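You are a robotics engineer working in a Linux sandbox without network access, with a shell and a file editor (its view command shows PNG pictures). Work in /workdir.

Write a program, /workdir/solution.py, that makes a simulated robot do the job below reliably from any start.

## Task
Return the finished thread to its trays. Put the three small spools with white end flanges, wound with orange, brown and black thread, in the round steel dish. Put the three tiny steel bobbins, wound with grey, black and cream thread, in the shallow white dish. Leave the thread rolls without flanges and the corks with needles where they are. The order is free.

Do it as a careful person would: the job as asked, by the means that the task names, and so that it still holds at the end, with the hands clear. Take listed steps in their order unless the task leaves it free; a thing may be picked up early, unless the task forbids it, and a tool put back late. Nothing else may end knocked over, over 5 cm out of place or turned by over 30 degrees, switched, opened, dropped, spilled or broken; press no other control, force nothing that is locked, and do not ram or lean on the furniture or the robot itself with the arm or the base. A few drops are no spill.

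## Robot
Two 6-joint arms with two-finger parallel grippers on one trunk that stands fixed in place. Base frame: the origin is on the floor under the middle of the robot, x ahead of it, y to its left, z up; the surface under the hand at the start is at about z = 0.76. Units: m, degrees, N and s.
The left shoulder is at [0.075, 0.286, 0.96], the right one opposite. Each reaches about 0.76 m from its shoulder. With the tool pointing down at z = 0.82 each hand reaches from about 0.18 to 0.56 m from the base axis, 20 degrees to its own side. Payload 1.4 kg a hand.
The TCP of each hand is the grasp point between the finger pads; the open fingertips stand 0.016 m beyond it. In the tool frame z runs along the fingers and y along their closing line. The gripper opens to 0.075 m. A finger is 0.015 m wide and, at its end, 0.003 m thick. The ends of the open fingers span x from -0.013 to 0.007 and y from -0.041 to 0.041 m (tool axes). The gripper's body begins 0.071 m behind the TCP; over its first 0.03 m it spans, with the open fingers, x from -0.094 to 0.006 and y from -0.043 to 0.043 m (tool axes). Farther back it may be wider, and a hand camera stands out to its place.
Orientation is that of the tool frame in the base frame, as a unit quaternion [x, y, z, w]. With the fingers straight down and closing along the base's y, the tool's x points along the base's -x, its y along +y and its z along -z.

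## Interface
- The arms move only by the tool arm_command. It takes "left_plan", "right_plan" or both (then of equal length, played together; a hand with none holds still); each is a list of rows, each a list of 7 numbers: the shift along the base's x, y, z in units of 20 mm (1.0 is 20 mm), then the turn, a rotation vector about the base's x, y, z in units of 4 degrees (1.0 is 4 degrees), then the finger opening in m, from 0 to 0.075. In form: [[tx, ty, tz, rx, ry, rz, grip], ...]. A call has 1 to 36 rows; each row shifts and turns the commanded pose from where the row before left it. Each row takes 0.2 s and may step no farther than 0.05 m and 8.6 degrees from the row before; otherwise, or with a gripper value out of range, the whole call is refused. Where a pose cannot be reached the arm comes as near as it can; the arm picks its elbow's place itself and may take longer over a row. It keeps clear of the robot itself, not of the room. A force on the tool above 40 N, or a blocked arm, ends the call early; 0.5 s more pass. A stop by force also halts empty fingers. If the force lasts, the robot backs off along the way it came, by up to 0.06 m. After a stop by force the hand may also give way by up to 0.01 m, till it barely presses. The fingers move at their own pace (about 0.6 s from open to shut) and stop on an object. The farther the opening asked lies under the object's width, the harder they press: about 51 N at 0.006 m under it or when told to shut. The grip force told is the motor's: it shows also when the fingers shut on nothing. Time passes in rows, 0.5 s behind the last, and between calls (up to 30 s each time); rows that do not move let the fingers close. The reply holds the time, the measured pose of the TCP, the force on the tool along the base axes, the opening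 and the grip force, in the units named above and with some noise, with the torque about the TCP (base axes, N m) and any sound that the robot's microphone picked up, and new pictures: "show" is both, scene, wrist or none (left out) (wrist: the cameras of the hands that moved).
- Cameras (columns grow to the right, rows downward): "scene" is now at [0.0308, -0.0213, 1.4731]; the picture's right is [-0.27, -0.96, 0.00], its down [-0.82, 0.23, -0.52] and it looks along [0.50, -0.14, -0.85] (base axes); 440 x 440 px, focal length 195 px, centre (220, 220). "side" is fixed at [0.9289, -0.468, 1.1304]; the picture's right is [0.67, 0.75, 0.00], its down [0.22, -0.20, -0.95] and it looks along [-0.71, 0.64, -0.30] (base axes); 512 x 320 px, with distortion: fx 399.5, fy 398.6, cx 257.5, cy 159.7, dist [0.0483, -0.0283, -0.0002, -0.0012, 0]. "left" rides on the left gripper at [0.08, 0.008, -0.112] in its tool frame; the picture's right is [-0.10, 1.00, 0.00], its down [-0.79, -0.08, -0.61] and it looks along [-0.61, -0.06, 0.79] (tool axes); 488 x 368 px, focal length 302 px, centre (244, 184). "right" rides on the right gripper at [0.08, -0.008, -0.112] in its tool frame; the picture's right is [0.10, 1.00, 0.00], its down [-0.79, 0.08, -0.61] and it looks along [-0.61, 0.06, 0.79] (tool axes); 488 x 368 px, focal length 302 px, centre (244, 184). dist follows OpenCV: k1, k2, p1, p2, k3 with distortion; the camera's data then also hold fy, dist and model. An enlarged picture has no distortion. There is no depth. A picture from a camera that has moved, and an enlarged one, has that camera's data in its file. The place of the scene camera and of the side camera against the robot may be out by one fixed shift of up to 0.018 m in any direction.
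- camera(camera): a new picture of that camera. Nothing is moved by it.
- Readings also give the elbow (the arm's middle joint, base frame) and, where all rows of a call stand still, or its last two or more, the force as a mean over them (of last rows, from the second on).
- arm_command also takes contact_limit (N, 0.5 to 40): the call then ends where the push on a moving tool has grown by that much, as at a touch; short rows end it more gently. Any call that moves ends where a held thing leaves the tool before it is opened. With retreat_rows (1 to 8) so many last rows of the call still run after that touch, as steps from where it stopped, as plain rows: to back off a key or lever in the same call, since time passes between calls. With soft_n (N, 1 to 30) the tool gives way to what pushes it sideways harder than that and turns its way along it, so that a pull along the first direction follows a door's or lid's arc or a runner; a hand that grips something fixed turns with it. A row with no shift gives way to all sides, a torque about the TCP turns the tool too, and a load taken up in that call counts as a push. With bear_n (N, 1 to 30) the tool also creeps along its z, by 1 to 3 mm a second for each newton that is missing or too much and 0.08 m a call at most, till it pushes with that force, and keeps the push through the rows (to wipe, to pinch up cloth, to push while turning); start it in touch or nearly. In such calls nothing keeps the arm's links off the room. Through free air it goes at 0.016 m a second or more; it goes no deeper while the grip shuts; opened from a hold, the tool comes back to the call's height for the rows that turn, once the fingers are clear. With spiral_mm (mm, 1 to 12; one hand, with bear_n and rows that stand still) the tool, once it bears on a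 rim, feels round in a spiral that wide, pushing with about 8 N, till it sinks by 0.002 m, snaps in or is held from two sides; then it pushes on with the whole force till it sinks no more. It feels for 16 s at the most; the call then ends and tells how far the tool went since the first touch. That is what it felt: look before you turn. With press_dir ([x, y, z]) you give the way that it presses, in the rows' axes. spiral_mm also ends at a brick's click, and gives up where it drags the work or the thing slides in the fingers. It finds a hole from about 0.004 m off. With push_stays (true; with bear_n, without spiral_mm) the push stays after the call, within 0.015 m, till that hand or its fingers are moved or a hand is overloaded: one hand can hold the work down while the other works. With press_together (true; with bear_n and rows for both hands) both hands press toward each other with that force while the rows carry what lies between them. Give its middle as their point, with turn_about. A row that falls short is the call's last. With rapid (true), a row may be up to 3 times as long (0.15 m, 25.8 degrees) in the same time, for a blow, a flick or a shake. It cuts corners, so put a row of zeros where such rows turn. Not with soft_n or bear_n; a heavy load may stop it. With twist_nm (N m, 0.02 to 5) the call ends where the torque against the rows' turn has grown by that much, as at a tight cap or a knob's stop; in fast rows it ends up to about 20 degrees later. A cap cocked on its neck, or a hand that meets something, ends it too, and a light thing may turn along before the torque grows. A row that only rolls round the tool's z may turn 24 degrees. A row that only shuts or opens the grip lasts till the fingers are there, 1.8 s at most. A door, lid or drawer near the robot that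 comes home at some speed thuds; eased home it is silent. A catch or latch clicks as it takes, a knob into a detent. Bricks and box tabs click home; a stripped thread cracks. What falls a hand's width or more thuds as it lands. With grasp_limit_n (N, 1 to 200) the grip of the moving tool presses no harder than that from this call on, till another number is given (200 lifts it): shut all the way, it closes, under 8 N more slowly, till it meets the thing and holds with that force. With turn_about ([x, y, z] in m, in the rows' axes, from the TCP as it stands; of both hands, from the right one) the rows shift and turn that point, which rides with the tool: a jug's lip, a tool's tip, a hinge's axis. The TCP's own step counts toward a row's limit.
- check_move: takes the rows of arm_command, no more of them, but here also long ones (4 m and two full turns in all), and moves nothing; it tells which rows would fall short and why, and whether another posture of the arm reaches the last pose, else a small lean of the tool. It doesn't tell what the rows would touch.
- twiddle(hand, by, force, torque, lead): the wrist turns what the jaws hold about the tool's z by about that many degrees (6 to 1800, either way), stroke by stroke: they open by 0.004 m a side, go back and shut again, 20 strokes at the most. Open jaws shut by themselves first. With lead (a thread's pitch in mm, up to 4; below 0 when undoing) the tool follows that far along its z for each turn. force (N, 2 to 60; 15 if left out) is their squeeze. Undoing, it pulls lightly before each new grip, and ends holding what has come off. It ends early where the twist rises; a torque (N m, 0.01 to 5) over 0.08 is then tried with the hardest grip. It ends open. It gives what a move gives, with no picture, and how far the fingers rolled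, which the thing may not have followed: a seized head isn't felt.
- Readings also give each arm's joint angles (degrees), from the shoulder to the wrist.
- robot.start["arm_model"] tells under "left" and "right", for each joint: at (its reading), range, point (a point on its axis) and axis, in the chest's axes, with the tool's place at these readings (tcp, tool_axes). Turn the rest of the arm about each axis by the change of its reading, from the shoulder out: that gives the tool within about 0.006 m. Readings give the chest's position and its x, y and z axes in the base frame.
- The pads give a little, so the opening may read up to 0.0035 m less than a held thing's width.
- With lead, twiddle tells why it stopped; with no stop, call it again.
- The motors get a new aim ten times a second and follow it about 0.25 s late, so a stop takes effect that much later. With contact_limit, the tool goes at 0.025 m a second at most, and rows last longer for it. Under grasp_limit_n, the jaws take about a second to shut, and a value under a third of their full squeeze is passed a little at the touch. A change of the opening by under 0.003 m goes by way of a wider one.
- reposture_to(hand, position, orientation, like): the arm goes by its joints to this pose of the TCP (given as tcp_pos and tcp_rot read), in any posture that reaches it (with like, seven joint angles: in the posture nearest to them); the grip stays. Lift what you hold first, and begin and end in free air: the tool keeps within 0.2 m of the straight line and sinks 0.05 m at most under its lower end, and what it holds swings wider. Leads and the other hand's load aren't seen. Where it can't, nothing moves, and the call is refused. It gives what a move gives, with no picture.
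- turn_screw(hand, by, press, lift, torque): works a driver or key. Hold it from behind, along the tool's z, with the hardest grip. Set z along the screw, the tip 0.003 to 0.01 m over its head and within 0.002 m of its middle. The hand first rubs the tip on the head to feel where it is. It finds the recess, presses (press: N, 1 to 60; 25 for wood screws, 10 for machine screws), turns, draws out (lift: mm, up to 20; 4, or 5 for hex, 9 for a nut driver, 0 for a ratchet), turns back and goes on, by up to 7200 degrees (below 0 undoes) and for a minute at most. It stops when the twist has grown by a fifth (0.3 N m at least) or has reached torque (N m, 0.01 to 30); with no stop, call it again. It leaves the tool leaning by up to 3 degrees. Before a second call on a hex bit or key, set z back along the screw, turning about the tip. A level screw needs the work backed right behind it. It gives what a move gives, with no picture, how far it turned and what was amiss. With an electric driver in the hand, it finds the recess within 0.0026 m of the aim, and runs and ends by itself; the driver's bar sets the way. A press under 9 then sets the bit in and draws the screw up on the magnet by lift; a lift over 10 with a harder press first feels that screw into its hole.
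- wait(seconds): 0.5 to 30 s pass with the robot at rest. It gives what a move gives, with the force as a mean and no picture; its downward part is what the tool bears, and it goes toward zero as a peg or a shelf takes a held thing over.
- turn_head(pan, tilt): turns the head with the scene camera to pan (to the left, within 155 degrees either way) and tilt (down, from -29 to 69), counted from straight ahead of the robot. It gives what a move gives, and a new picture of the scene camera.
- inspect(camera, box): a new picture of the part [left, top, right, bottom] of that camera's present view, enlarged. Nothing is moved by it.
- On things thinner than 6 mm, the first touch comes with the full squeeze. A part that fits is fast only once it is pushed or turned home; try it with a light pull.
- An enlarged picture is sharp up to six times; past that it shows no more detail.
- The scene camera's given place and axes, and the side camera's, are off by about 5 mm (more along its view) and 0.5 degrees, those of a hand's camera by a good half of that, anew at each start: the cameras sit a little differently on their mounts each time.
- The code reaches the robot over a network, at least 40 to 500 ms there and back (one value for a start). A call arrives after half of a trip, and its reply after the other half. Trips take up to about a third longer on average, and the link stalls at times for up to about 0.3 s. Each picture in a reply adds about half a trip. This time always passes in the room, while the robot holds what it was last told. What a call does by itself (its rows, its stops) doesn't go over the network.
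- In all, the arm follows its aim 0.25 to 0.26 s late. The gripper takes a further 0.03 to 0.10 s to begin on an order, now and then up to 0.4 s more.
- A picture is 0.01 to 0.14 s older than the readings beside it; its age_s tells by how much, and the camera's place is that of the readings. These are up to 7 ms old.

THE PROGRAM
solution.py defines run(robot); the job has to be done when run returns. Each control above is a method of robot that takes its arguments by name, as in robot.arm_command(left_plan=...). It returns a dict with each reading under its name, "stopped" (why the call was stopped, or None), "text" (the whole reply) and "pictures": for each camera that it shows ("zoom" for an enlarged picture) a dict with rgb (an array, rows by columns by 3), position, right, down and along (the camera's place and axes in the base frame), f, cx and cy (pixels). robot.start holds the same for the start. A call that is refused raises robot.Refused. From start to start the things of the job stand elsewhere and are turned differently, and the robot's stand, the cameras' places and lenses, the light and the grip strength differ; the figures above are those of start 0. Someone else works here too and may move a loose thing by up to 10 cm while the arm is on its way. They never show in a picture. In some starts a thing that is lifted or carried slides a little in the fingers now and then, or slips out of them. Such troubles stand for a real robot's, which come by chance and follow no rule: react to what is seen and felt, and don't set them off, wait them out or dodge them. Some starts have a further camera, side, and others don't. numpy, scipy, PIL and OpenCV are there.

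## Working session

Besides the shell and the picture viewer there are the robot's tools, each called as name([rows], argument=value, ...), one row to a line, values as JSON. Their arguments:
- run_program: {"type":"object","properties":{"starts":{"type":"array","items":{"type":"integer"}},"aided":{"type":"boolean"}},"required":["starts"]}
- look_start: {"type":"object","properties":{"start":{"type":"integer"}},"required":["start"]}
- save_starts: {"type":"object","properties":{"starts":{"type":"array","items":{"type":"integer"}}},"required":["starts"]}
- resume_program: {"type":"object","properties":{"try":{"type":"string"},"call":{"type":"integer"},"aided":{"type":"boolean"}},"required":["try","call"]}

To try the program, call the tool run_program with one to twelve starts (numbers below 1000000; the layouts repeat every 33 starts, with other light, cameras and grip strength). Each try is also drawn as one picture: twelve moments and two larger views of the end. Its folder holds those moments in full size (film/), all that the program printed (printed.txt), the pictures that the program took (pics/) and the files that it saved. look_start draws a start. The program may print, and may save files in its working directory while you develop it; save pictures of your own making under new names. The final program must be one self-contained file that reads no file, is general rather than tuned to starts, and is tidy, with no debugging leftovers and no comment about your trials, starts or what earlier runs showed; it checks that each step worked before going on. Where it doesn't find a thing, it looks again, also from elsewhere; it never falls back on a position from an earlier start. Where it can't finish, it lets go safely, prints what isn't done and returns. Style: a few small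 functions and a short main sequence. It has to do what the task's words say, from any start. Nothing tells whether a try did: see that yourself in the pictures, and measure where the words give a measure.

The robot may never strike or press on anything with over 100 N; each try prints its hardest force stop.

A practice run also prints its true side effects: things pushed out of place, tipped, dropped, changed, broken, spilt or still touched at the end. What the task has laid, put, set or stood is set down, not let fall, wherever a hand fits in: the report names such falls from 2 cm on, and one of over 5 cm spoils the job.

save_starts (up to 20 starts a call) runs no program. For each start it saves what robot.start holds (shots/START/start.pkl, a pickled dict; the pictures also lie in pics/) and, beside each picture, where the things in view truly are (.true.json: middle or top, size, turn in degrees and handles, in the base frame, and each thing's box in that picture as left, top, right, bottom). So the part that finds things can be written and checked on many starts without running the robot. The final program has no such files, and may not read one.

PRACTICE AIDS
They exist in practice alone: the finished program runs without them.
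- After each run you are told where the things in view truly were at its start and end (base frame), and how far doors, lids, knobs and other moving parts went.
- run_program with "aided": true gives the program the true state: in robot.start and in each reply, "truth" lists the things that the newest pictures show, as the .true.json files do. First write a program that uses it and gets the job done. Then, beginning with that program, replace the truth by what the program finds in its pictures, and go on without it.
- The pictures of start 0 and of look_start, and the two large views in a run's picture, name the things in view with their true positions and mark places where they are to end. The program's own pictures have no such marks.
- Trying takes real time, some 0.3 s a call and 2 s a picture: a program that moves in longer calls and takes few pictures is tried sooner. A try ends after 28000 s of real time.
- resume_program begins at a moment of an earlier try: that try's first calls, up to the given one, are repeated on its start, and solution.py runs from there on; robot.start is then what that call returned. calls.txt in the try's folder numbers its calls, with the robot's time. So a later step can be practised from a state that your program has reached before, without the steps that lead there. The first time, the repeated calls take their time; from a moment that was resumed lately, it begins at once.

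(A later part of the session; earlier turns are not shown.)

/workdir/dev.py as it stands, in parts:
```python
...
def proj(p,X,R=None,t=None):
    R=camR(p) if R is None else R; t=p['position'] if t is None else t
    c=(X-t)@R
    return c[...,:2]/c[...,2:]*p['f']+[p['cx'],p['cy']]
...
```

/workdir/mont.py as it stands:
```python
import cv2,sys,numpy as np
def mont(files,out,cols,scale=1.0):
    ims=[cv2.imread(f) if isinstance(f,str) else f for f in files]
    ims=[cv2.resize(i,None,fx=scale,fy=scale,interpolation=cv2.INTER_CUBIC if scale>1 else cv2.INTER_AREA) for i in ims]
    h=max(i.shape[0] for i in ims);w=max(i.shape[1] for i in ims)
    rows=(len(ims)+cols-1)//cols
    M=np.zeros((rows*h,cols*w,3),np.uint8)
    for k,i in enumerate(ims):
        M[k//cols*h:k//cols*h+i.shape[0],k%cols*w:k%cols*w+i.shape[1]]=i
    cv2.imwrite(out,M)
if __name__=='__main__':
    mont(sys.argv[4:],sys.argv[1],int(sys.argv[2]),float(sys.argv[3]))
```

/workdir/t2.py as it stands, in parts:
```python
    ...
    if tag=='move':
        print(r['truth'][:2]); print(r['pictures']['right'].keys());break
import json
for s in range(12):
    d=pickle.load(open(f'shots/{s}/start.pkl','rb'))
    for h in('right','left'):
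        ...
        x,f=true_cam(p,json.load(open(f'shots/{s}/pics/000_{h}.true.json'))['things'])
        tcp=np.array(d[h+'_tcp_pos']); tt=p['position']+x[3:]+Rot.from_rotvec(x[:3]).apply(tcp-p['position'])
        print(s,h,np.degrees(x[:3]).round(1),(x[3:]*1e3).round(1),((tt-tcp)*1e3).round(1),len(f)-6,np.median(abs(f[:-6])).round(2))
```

```bash
cd /workdir; cat > solution.py <<'E'
import numpy as np, pickle, time
from scipy.spatial.transform import Rotation as Rot
np.set_printoptions(precision=1,suppress=True,linewidth=170)
LOG=[]
def rec(tag,r):
    LOG.append((tag,r)); return r
def pose(r,h): return np.array(r[h+'_tcp_pos']),Rot.from_quat(r[h+'_tcp_rot'])
DOWN=Rot.from_quat([0,1,0,0])
def rows(p,R,p2,R2,g,step=0.03):
    d=p2-p; w=(R2*R.inv()).as_rotvec(degrees=True)
    n=int(max(np.linalg.norm(d)/step,np.linalg.norm(w)/7))+1
    return [[*(d/n/0.02),*(w/n/4),g]]*n
def proj(p,X):
    c=(np.array(X)-p['position'])@np.array([p['right'],p['down'],p['along']]).T
    return c[...,:2]/c[...,2:]*p['f']+[p['cx'],p['cy']]
def zoom(robot,name,p,X,half):
    H,W=p['rgb'].shape[:2]
    u=np.clip(proj(p,X),half,[W-half,H-half])
    return robot.inspect(camera=name,box=[int(round(v)) for v in (*(u-half),*(u+half))])
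def run(robot):
    r=rec('start',robot.start)
    for h,s in(('left',1),('right',-1)):
        R=Rot.from_euler('z',s*20,degrees=True)*DOWN
        r=rec('park',robot.reposture_to(hand=h,position=[0.25,s*0.40,1.0],orientation=list(R.as_quat())))
    for pan in (-50,0,50):
        t=time.time()
        p=rec('head',robot.turn_head(pan=pan,tilt=66))['pictures']['scene']
        print(p['position']*1000)
        for x in (.30,.56):
            for y in (-.24,0,.24):
                rec('tile%d'%pan,zoom(robot,'scene',p,[x,y,.76],round(220*p['f']/1000)))
        print('t',time.time()-t)
    robot.turn_head(pan=0,tilt=66)
    side=robot.start['pictures']['side']
    P=np.array([0.36,-0.2,0.92])
    for yaw,g in ((0,.075),(90,.075),(90,0.03)):
        R=Rot.from_euler('z',yaw,degrees=True)*DOWN
        r=robot.reposture_to(hand='right',position=list(P),orientation=list(R.as_quat()))
        r=rec('fing',robot.arm_command(right_plan=[[0]*6+[g]]*3,show='wrist'))
        rec('fingside',zoom(robot,'side',side,P+R.apply([-0.0,0,-0.06]),90))
    r=robot.reposture_to(hand='right',position=[.42,-.12,.85],orientation=list(DOWN.as_quat()))
    c=np.array([.42,-.12,.85])
    def step(d,n=1,extra=[]):
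        nonlocal c
        d=np.array(d)/1000;c=c+d*n
        t=time.time()
        r=robot.arm_command(right_plan=[[*(d/.02),0,0,0,.04]]*n+extra)
        print(d*1000*n,len(extra),'err',(pose(r,'right')[0]-c)*1000,'pos',pose(r,'right')[0]*1000,(pose(r,'right')[1]*DOWN.inv()).as_rotvec(degrees=True),r['right_force'],r['time_s'],round(time.time()-t,2))
        rec('step',(r,robot.camera(camera='right')))
    step([0,0,0]);step([0,0,0])
    for ax in np.eye(3):
        for s in (1,1,1,1,-1,-1,-1,-1): step(ax*2*s)
    for d in ([30,0,0],[-30,0,0],[0,30,0],[0,-30,0],[0,0,30],[0,0,-30]):
        step(np.array(d)/3,3)
        step([0,0,0],5)
    pickle.dump(LOG,open('log.pkl','wb'))
E
```

```text
(no output)
```

run_program(starts=[1], aided=true)

```text
start 1: the program ran to its end; ended at 85 s after 110 calls; force stops 0; side effects: none; picture: runs/004_start1/film.png
truly, at the start (base frame, m): thread spool middle [0.332, 0.047, 0.777], turned -96.0 degrees; bobbin dish middle [0.405, 0.18, 0.781], turned -90.0 degrees; thread spool middle [0.476, 0.052, 0.777], turned -94.0 degrees; thread spool middle [0.411, 0.047, 0.777], turned -96.0 degrees; bobbin middle [0.477, -0.056, 0.77], turned -86.0 degrees; button dish middle [0.54, 0.16, 0.772], turned -90.0 degrees; bobbin middle [0.441, -0.054, 0.77], turned -75.0 degrees; bobbin middle [0.393, -0.028, 0.766], turned -71.0 degrees; sewing needle middle [0.296, -0.061, 0.787], turned 56.0 degrees; sewing needle middle [0.292, -0.052, 0.785], turned 57.0 degrees; sewing needle middle [0.294, -0.066, 0.781], turned 56.0 degrees; sewing needle middle [0.289, -0.071, 0.779], turned 57.0 degrees; sewing needle middle [0.295, -0.058, 0.78], turned 56.0 degrees; printed needle cork middle [0.245, -0.061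, 0.775], turned 64.0 degrees; sewing needle middle [0.294, -0.048, 0.777], turned 57.0 degrees; sewing needle middle [0.29, -0.062, 0.774], turned 57.0 degrees
truly, at the end (base frame, m): thread spool middle [0.332, 0.047, 0.777], turned -96.0 degrees; bobbin dish middle [0.405, 0.18, 0.781], turned -90.0 degrees; thread spool middle [0.476, 0.052, 0.777], turned -94.0 degrees; thread spool middle [0.411, 0.047, 0.777], turned -96.0 degrees; bobbin middle [0.477, -0.056, 0.77], turned -86.0 degrees; button dish middle [0.54, 0.16, 0.772], turned -90.0 degrees; bobbin middle [0.441, -0.054, 0.77], turned -75.0 degrees; bobbin middle [0.393, -0.028, 0.766], turned -71.0 degrees; zip pull middle [0.412, -0.112, 0.766], turned to -0.0 degrees (shut 0.0, open 165.0); zip slider middle [0.425, -0.112, 0.763], slid to 0.0 (shut 0.0, open 0.179); zip tape middle [0.443, -0.111, 0.763], turned to 1.2 degrees (shut 0.0, open 100.0); zip tape middle [0.423, -0.084, 0.764], turned to 0.8 degrees (shut 0.0, open 100.0); zip tape middle [0.429, -0.097, 0.761], turned to -0.0 degrees (shut 0.0, open 100.0); zip tape middle [0.401, -0.13, 0.762], turned to -0.7 degrees (shut 0.0, open 100.0); zip slider middle [0.443, -0.098, 0.762], slid to -0.0 (shut 0.0, open 0.146); zip pull middle [0.454, -0.097, 0.765], turned to -0.0 degrees (shut 0.0, open 165.0)
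truly, parts that move: zip pull turns from 0 (shut) to 165 (open) degrees: -0 at the start, -0 to -0 on the way, -0 at the end; zip slider slides from 0 (shut) to 312 (open) mm: -0 at the start, -0 to -0 on the way, -0 at the end; zip tape turns from 0 (shut) to 100 (open) degrees: 0 at the start, 0 to 0 on the way, 0 at the end; zip tape turns from 0 (shut) to 100 (open) degrees: 0 at the start, 0 to 0 on the way, 0 at the end; zip tape turns from 0 (shut) to 100 (open) degrees: 0 at the start, 0 to 0 on the way, 0 at the end; zip tape turns from 0 (shut) to 100 (open) degrees: 0 at the start, 0 to 0 on the way, 0 at the end; zip tape turns from 0 (shut) to 100 (open) degrees: -0 at the start, -0 to -0 on the way, -0 at the end; zip tape turns from 0 (shut) to 100 (open) degrees: 0 at the start, 0 to 0 on the way, 0 at the end
-0.1  0.5 -0.2] [3.0, 1.5, -0.6] 47.6 0.47
[-0. -2. -0.] 0 err [-0.5  0.4 -2.2] pos [ 419.5 -115.6  847.8] [-0.1  0.5 -0.2] [1.5, 0.9, -1.8] 48.9 0.5
[-0. -2. -0.] 0 err [-1.4  1.4 -3.6] pos [ 418.6 -116.6  846.4] [-0.1  0.5 -0.2] [1.8, 1.3, -1.5] 50.3 0.49
[-0. -2. -0.] 0 err [-1.6  1.9 -3.7] pos [ 418.4 -118.1  846.3] [-0.2  0.6 -0.1] [3.9, 3.4, -0.7] 51.5 0.47
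[0. 0. 2.] 0 err [-1.2  1.4 -5. ] pos [ 418.8 -118.6  847. ] [-0.2  0.6 -0.1] [4.8, 3.3, -0.5] 52.8 0.48
[0. 0. 2.] 0 err [-2.1  0.7 -6.9] pos [ 417.9 -119.3  847.1] [-0.3  0.8 -0.1] [2.3, 1.1, -0.7] 54.1 0.46
[0. 0. 2.] 0 err [-3.1  0.3 -7.7] pos [ 416.9 -119.7  848.3] [-0.2  1.  -0.1] [5.0, 2.9, -2.4] 55.3 0.61
[0. 0. 2.] 0 err [-2.7  0.3 -7.6] pos [ 417.3 -119.7  850.4] [-0.3  1.  -0.1] [-1.3, -0.1, -1.5] 56.6 0.53
[-0. -0. -2.] 0 err [-2.5  0.4 -5.3] pos [ 417.5 -119.6  850.7] [-0.2  0.9 -0.1] [1.7, 1.8, 0.7] 57.9 0.49
[-0. -0. -2.] 0 err [-1.8  0.4 -3.2] pos [ 418.2 -119.6  850.8] [-0.2  0.7 -0.1] [1.9, 1.2, -0.7] 59.1 0.47
[-0. -0. -2.] 0 err [-1.1  0.7 -1.8] pos [ 418.9 -119.3  850.2] [-0.1  0.6 -0.1] [4.6, 2.7, 0.6] 60.4 0.5
[-0. -0. -2.] 0 err [-1.   1.1 -1.5] pos [ 419.  -118.9  848.5] [-0.1  0.3  0. ] [2.3, 0.8, -0.4] 61.8 0.55
[30.  0.  0.] 0 err [-2.   1.6  3.1] pos [ 448.  -118.4  853.1] [ 0.2 -0.2 -0.1] [-9.9, -3.1, -1.1] 63.4 0.66
[0. 0. 0.] 0 err [-1.7  1.6  3.2] pos [ 448.3 -118.4  853.2] [ 0.2 -0.3 -0.1] [-6.6, -1.9, -1.0] 65.5 0.73
[-30.   0.   0.] 0 err [ 0.1 -1.7 -4.2] pos [ 420.1 -121.7  845.8] [-0.1  0.5  0. ] [5.6, 1.8, -0.2] 67.4 0.62
[0. 0. 0.] 0 err [ 0.  -1.7 -4.3] pos [ 420.  -121.7  845.7] [-0.1  0.5  0. ] [4.4, 1.1, -0.6] 69.5 0.71
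[ 0. 30.  0.] 0 err [ 0.1 -1.8  2.8] pos [420.1 -91.8 852.8] [ 0.3 -0.3  0. ] [-5.4, -3.9, -0.5] 71.2 0.59
[0. 0. 0.] 0 err [ 0.1 -1.7  2.9] pos [420.1 -91.7 852.9] [ 0.3 -0.5  0. ] [-3.6, -1.4, -0.4] 73.3 0.74
[  0. -30.   0.] 0 err [-1.3  1.5 -3.9] pos [ 418.7 -118.5  846.1] [-0.2  0.7 -0.1] [7.9, 4.5, -0.5] 75.0 0.66
[0. 0. 0.] 0 err [-1.3  1.2 -4.1] pos [ 418.7 -118.8  845.9] [-0.2  0.8 -0.1] [4.7, 2.8, 0.0] 77.1 0.76
[ 0.  0. 30.] 0 err [-1.6  0.3 -7.5] pos [ 418.4 -119.7  872.5] [-0.2  0.9 -0.1] [-0.6, 0.0, -1.9] 78.8 0.61
[0. 0. 0.] 0 err [-1.7  0.  -7. ] pos [ 418.3 -120.   873. ] [-0.2  1.  -0.1] [-0.2, 0.9, -1.3] 80.9 0.75
[  0.   0. -30.] 0 err [1.4 1.6 5.9] pos [ 421.4 -118.4  855.9] [ 0.3 -0.6 -0.1] [-0.6, 0.7, 2.0] 82.5 0.62
[0. 0. 0.] 0 err [1.3 1.5 5.8] pos [ 421.3 -118.5  855.8] [ 0.3 -0.5 -0.1] [0.1, 1.3, 1.4] 84.7 1.01
```

```bash
cd /workdir; head -22 runs/004_start1/printed.txt; cat > t3.py <<'E'
from dev import *
from mont import mont
L=pickle.load(open('runs/004_start1/log.pkl','rb'))
ims=[]
for tag,r in L:
    if tag=='fing': last=r
    if tag=='fingside':
        p=r['pictures']['zoom']; im=((p['rgb'][...,::-1]/255.)**.6*255).astype(np.uint8)
        im=cv2.resize(im,None,fx=1.8,fy=1.8,interpolation=cv2.INTER_CUBIC)
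        R=Rot.from_quat(last['right_tcp_rot']);P=np.array(last['right_tcp_pos'])
        k=len(ims)
        for a in np.arange(-.1,.101,.02):
            for z in np.arange(-.16,.021,.02):
                u=proj(p,P+R.apply([a,0,z] if k==0 else [0,a,z]))*1.8
                cv2.circle(im,tuple(int(v) for v in u),2 if abs(a)+abs(z)>1e-6 else 4,(0,255,0),-1)
        ims.append(im)
        if k==2: ims.append(cv2.resize(((last['pictures']['right']['rgb'][...,::-1]/255.)**.6*255).astype(np.uint8),None,fx=1.55,fy=1.55))
mont(ims,'v/a.png',2)
E
python t3.py
```

```text
[  -2.2  -52.3 1463.2]
t 3.879271984100342
[  22.2    0.  1463.2]
t 3.914623975753784
[  -2.2   52.2 1463.2]
t 3.817328929901123
[0. 0. 0.] 0 err [0.  1.1 3.3] pos [ 420.  -118.9  853.3] [ 0.3 -0.3  0.2] [-2.7, 0.1, 0.4] 29.4 0.67
[0. 0. 0.] 0 err [0.  1.  3.2] pos [ 420.  -119.   853.2] [ 0.3 -0.3  0.2] [-5.4, -1.2, -0.5] 30.7 0.5
[2. 0. 0.] 0 err [-1.1  0.8  2.7] pos [ 420.9 -119.2  852.7] [ 0.2 -0.3  0.1] [-6.1, -2.1, -1.1] 32.0 0.56
[2. 0. 0.] 0 err [-0.8  1.   1.9] pos [ 423.2 -119.   851.9] [ 0.2 -0.3  0. ] [-4.4, -1.4, 0.5] 33.3 0.52
[2. 0. 0.] 0 err [-0.6  1.5  2.4] pos [ 425.4 -118.5  852.4] [ 0.3 -0.3  0. ] [-6.2, -2.3, -0.1] 34.6 0.55
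[2. 0. 0.] 0 err [-1.   1.5  2.7] pos [ 427.  -118.5  852.7] [ 0.3 -0.3 -0.1] [-4.9, -0.8, 0.6] 35.9 0.49
[-2. -0. -0.] 0 err [1.1 1.3 2.9] pos [ 427.1 -118.7  852.9] [ 0.3 -0.5 -0.1] [-1.3, -0.1, 1.3] 37.1 0.47
[-2. -0. -0.] 0 err [0.9 0.7 1. ] pos [ 424.9 -119.3  851. ] [ 0.1 -0.1 -0.1] [1.5, 0.8, 1.2] 38.5 0.48
[-2. -0. -0.] 0 err [-0.6 -0.3 -2.1] pos [ 421.4 -120.3  847.9] [-0.2  0.5  0. ] [1.0, 0.6, -0.1] 39.8 0.72
[-2. -0. -0.] 0 err [-0.4 -0.7 -3.5] pos [ 419.6 -120.7  846.5] [-0.2  0.7  0. ] [9.0, 4.4, -0.7] 41.1 0.59
[0. 2. 0.] 0 err [-1.3 -2.  -3.8] pos [ 418.7 -120.   846.2] [-0.3  0.8  0. ] [2.1, 0.4, -0.6] 42.4 0.51
[0. 2. 0.] 0 err [-1.6 -3.1 -4.2] pos [ 418.4 -119.1  845.8] [-0.3  0.8 -0.1] [-3.1, -1.5, -1.6] 43.7 0.5
[0. 2. 0.] 0 err [-1.2 -2.4 -3.3] pos [ 418.8 -116.4  846.7] [-0.2  0.6  0. ] [-0.8, -0.5, -1.3] 45.0 0.52
[0. 2. 0.] 0 err [-1.8 -2.2 -2.7] pos [ 418.2 -114.2  847.3] [-0.1  0.5  0. ] [-2.5, -1.3, -0.3] 46.3 0.49
[-0. -2. -0.] 0 err [-0.5 -1.5 -2.1] pos [ 419.5 -115.5  847.9] [-0.1  0.5 -0.2] [3.0, 1.5, -0.6] 47.6 0.47
[-0. -2. -0.] 0 err [-0.5  0.4 -2.2] pos [ 419.5 -115.6  847.8] [-0.1  0.5 -0.2] [1.5, 0.9, -1.8] 48.9 0.5
```

View /workdir/v/a.png

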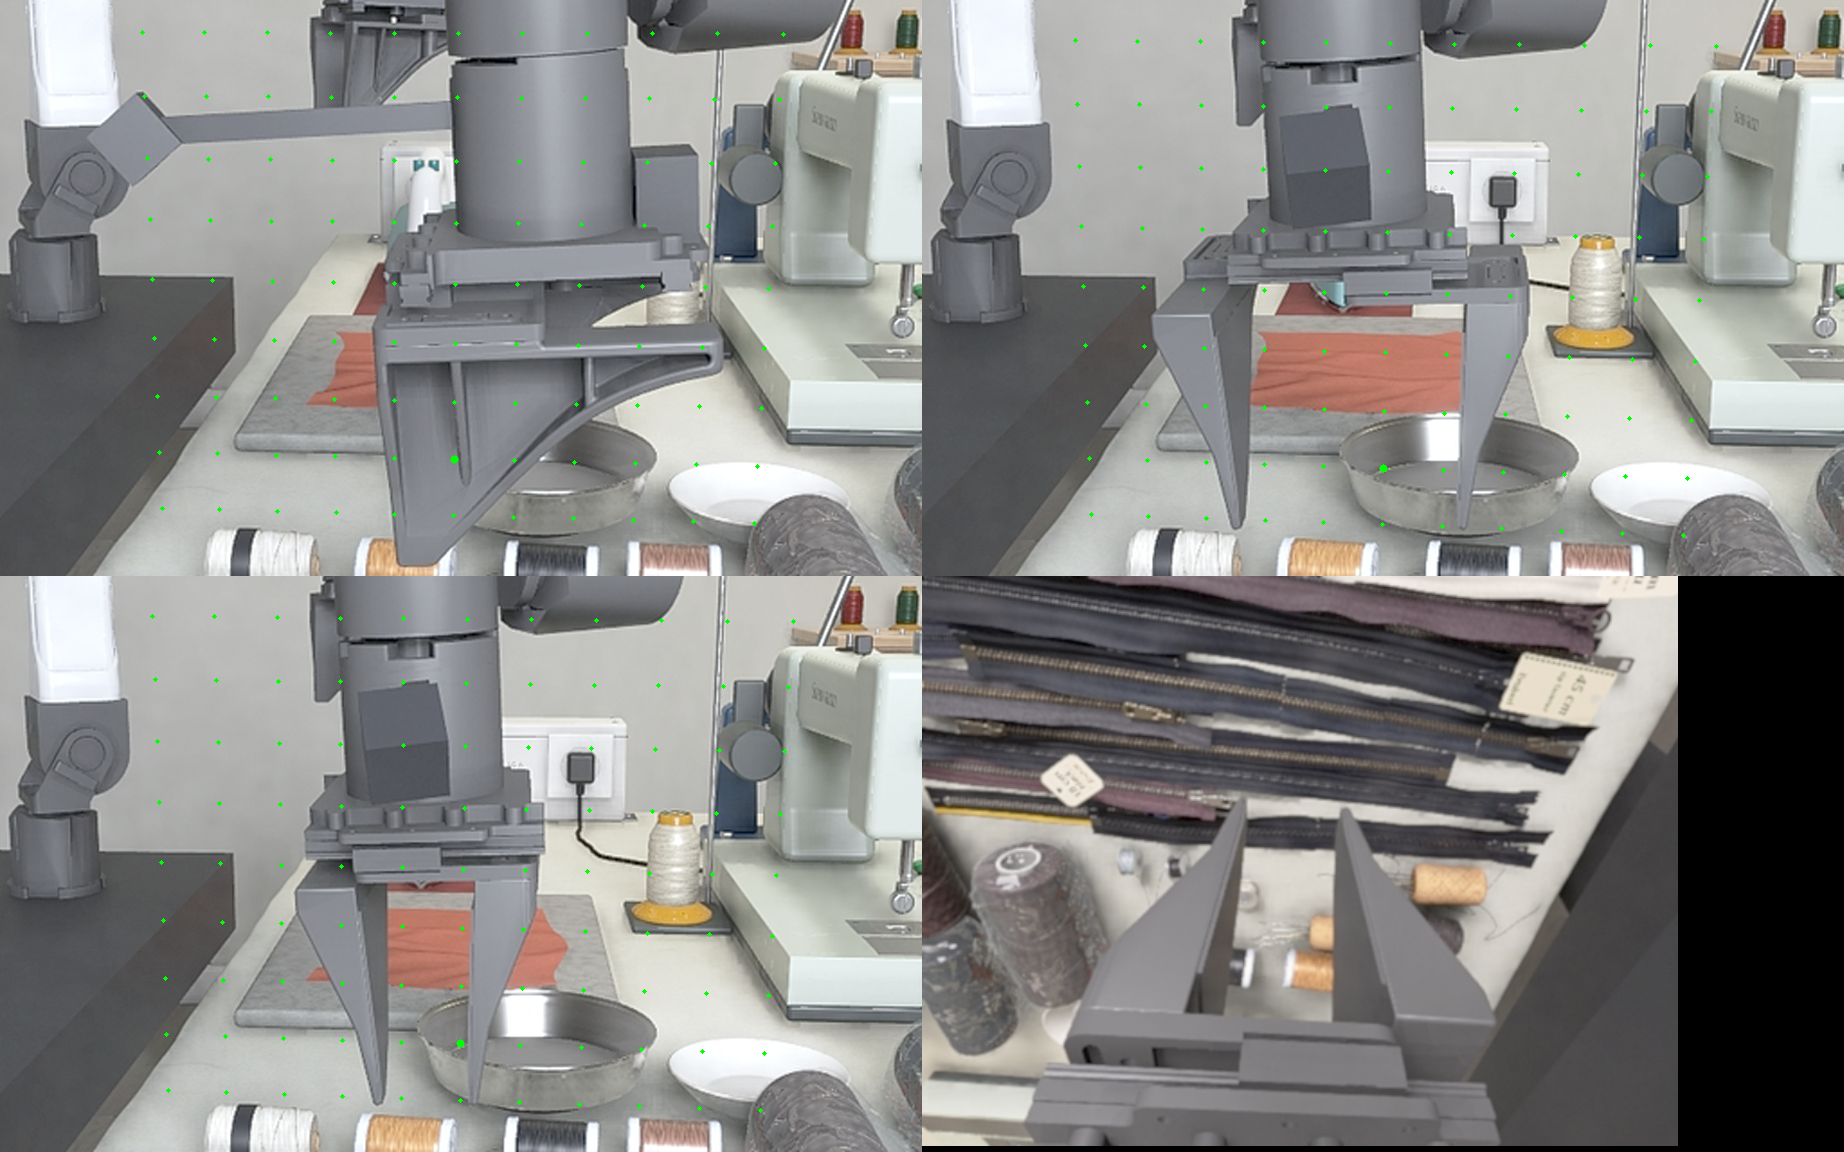

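```bash
cd /workdir; cat > t4.py <<'E'
from dev import *
from mont import mont
import time
L=pickle.load(open('runs/004_start1/log.pkl','rb'))
TABLE=.76;PX=.0008;X1,Y1=0.76,0.38;H,W=750,950
def topview(tiles):
    pos=tiles[0]['position'];h=pos[2]-TABLE
    v=dict(position=pos,right=np.array([0,-1.,0]),down=np.array([-1.,0,0]),along=np.array([0,0,-1.]),f=h/PX,cx=(Y1-pos[1])/PX,cy=(X1-pos[0])/PX)
    r,c=np.mgrid[:H,:W]+.5
    G=np.dstack([X1-r*PX,Y1-c*PX,0*r+TABLE])
    acc=np.zeros((H,W,3));ws=np.zeros((H,W,1))+1e-9
    for t in tiles:
        uv=(proj(t,G)-.5).astype(np.float32)
        w=np.clip(np.minimum(uv,439-uv).min(2),0,20)[...,None]
        acc+=w*cv2.remap(t['rgb'],uv,None,cv2.INTER_CUBIC);ws+=w
    v['rgb']=(acc/ws).astype(np.uint8);return v
V={p:topview([r['pictures']['zoom'] for t,r in L if t=='tile%d'%p]) for p in(-50,0,50)}
a,b=V[50],V[-50]
g=[cv2.cvtColor(v['rgb'],cv2.COLOR_RGB2GRAY) for v in(a,b)]
def norm(g):
    l=np.log(g.astype(np.float32)+15); d=cv2.GaussianBlur(l,(0,0),.8)-cv2.GaussianBlur(l,(0,0),4)
    return np.clip(128+60*d/np.sqrt(cv2.GaussianBlur(d*d,(0,0),5)+.01**2),0,255).astype(np.uint8)
n=[norm(x) for x in g]
s=cv2.SIFT_create();k=[s.detectAndCompute(x,None) for x in n]
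m=[x for x,y in cv2.BFMatcher().knnMatch(k[0][1],k[1][1],2) if x.distance<.7*y.distance]
A=np.array([k[0][0][x.queryIdx].pt for x in m]);B=np.array([k[1][0][x.trainIdx].pt for x in m])
Hm,inl=cv2.findHomography(B,A,cv2.RANSAC,.5);print(len(m),inl.sum(),Hm)
n[1]=cv2.warpPerspective(n[1],Hm,(W,H),flags=cv2.INTER_CUBIC)
t=time.time()
S=4
big=[cv2.resize(x,None,fx=S,fy=1,interpolation=cv2.INTER_CUBIC) for x in n]
d=cv2.StereoSGBM_create(-8,128,9,P1=300,P2=4000,uniquenessRatio=3,mode=cv2.STEREO_SGBM_MODE_HH4).compute(*big)[:,S//2::S]/16/S
print(time.time()-t)
hh=a['position'][2]-TABLE;Bl=a['position'][1]-b['position'][1]
z=hh*d*PX/(Bl+d*PX)
col=cv2.applyColorMap(np.clip((z+.01)/.09*255,0,255).astype(np.uint8),cv2.COLORMAP_TURBO)
mont([a['rgb'][...,::-1],b['rgb'][...,::-1],cv2.cvtColor(n[0],cv2.COLOR_GRAY2BGR),col],'v/a.png',2)
E
python t4.py
```

```text
1524 426 [[  1.0011   0.0033  -1.9274]
 [ -0.0031   1.0123 -20.3355]
 [ -0.       0.       1.    ]]
1.2817413806915283
```

View /workdir/v/a.png

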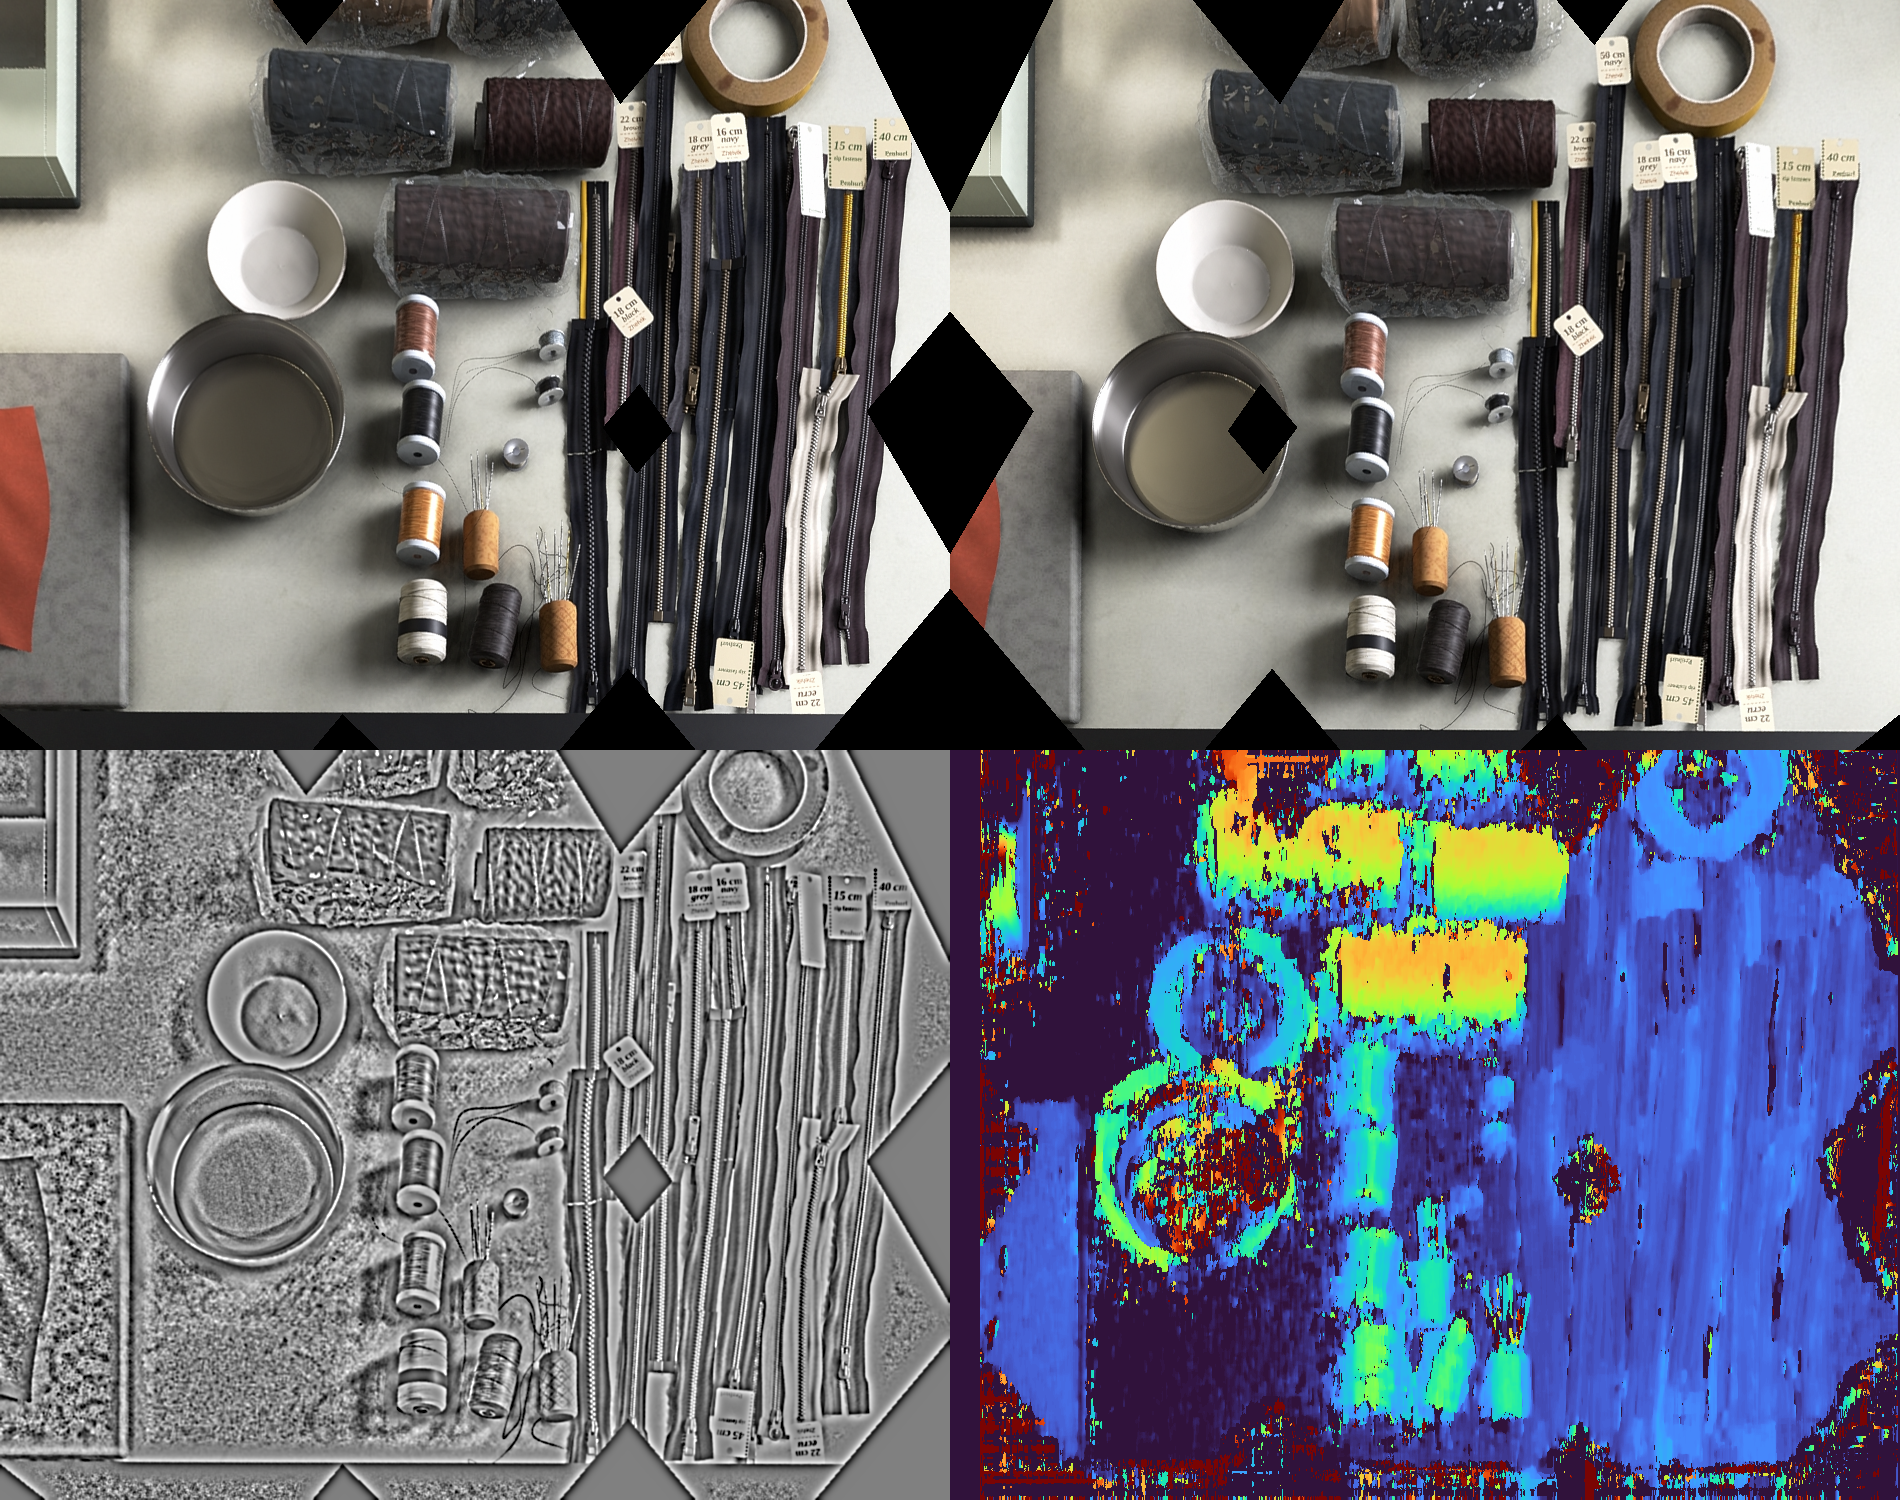

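```bash
cd /workdir; df -h . | tail -1; cat > t5.py <<'E'
from dev import *
from mont import mont
ims=[]
for s in range(33):
    d=pickle.load(open(f'shots/{s}/start.pkl','rb'))
    p=d['pictures']['right'];im=cv2.resize(p['rgb'][:300,140:,::-1],None,fx=.7,fy=.7,interpolation=cv2.INTER_AREA).copy()
    q=d['pictures']['scene']['rgb'][185:255,160:280,::-1]
    im[-70:,:120]=q
    cv2.putText(im,str(s),(5,20),0,.7,(0,255,0),2);ims.append(im)
mont(ims,'v/a.png',7)
E
python t5.py
```

```text
/dev/vda        252G  1.6G   80G   2% /
```

View /workdir/v/a.png

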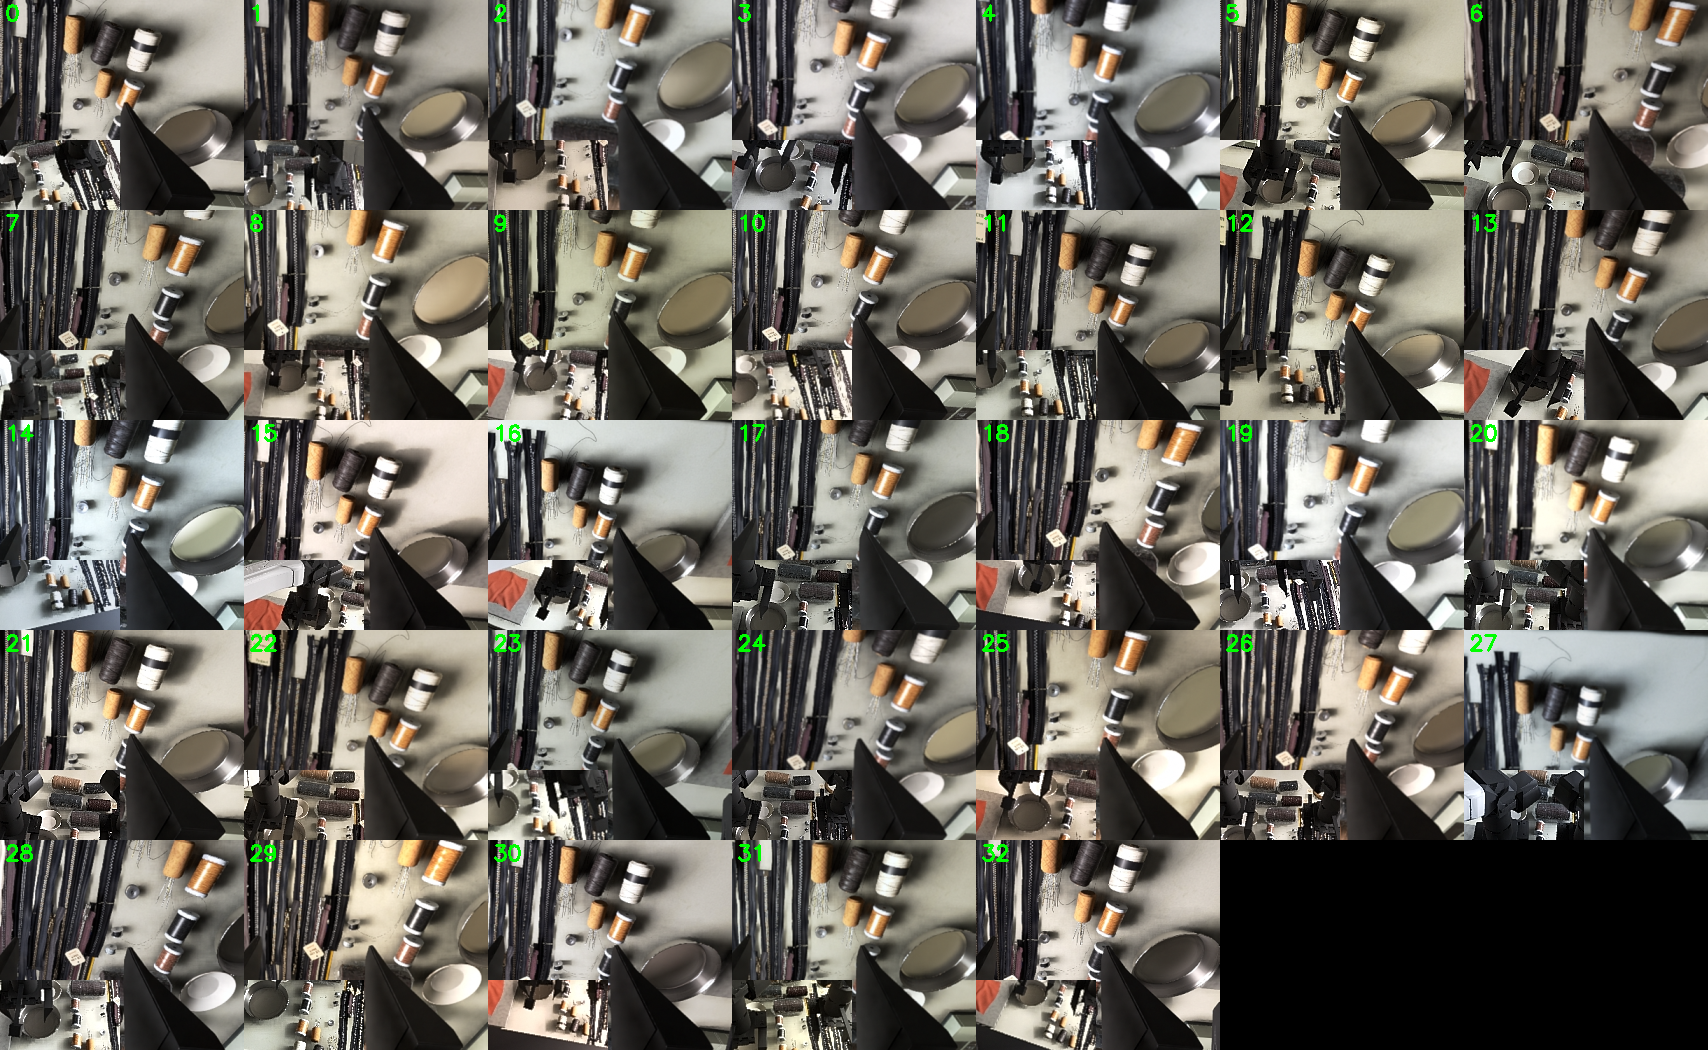

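```bash
cd /workdir; cat > solution.py <<'E'
import numpy as np, pickle, time
from scipy.spatial.transform import Rotation as Rot
LOG=[]
def rec(tag,r):
    LOG.append((tag,r)); return r
DOWN=Rot.from_quat([0,1,0,0])
def proj(p,X):
    c=(np.array(X)-p['position'])@np.array([p['right'],p['down'],p['along']]).T
    return c[...,:2]/c[...,2:]*p['f']+[p['cx'],p['cy']]
def run(robot):
    r=rec('start',robot.start)
    for h,s in(('left',1),('right',-1)):
        rec('fing'+h,(r,robot.inspect(camera=h,box=[122,100,366,284])))
        for pos in([0.3,s*0.27,1.0],[0.22,s*0.46,1.0]):
            R=Rot.from_euler('z',s*30,degrees=True)*DOWN
            r=robot.reposture_to(hand=h,position=pos,orientation=list(R.as_quat()))
            rec('fing'+h,(r,robot.inspect(camera=h,box=[122,100,366,284])))
    G=np.array([[x,y,.76] for x in np.linspace(.17,.73,20) for y in np.linspace(-.36,.36,25)])
    T={}
    for pan in (-40,40):
        p=rec('head',robot.turn_head(pan=pan,tilt=58))['pictures']['scene']
        uv=proj(p,G);uv=uv[((uv>0)&(uv<440)).all(1)];s=int(440*p['f']/950);o=uv.min(0).astype(int)
        cells,n=np.unique((uv-o)//(s-2),axis=0,return_counts=True)
        for c in cells[n>4]:
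            a=np.minimum(o+c*(s-2),440-s)
            r=rec('tile%d'%pan,robot.inspect(camera='scene',box=[int(v) for v in(*a,*(a+s))]))
            for t in r['truth']:T[(t['name'],tuple(t['centre']))]=t
    get=lambda n:sorted(np.array(k[1]).tolist() for k in T if k[0]==n)
    sp,bo,wd,sd=get('thread spool'),get('bobbin'),get('button dish')[0],get('bobbin dish')[0]
    def visit(h,c,yaw,tilt,zs,g):
        az=np.arctan2(c[1]-(.3 if h=='left' else -.3),c[0]-.06)
        for t in range(tilt,60,6):
            R=Rot.from_rotvec(np.radians(t)*np.array([np.sin(az),-np.cos(az),0]))*Rot.from_euler('z',yaw,degrees=True)*DOWN
            try: robot.reposture_to(hand=h,position=[c[0],c[1],.93],orientation=list(R.as_quat()));break
            except robot.Refused: pass
        else: return
        z=.93
        for z2 in zs+[.93]:
            r=robot.arm_command(**{h+'_plan':[[0,0,(z2-z)/.02/4,0,0,0,g]]*4});z=z2
            if z<.93:rec('hover',(h,c,t,r,robot.camera(camera=h)))
    try:
        visit('right',bo[0],0,0,[.87,.835],.036)
        visit('right',bo[1],105,0,[.87,.835],.026)
        visit('right',bo[2],-86,0,[.87,.835],.026)
        visit('right',sp[0],-6,6,[.87,.835],.048)
        visit('right',sp[2],-6,20,[.88,.85],.048)
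        visit('right',wd,100,20,[.88,.85],.011)
        robot.reposture_to(hand='right',position=[.22,-.46,1],orientation=[0,1,0,0])
        visit('left',sp[1],-6,10,[.88,.85],.048)
        visit('left',sd,-6,10,[.88,.85],.034)
    finally: pickle.dump(LOG,open('log.pkl','wb'))
E
```

```text
(no output)
```

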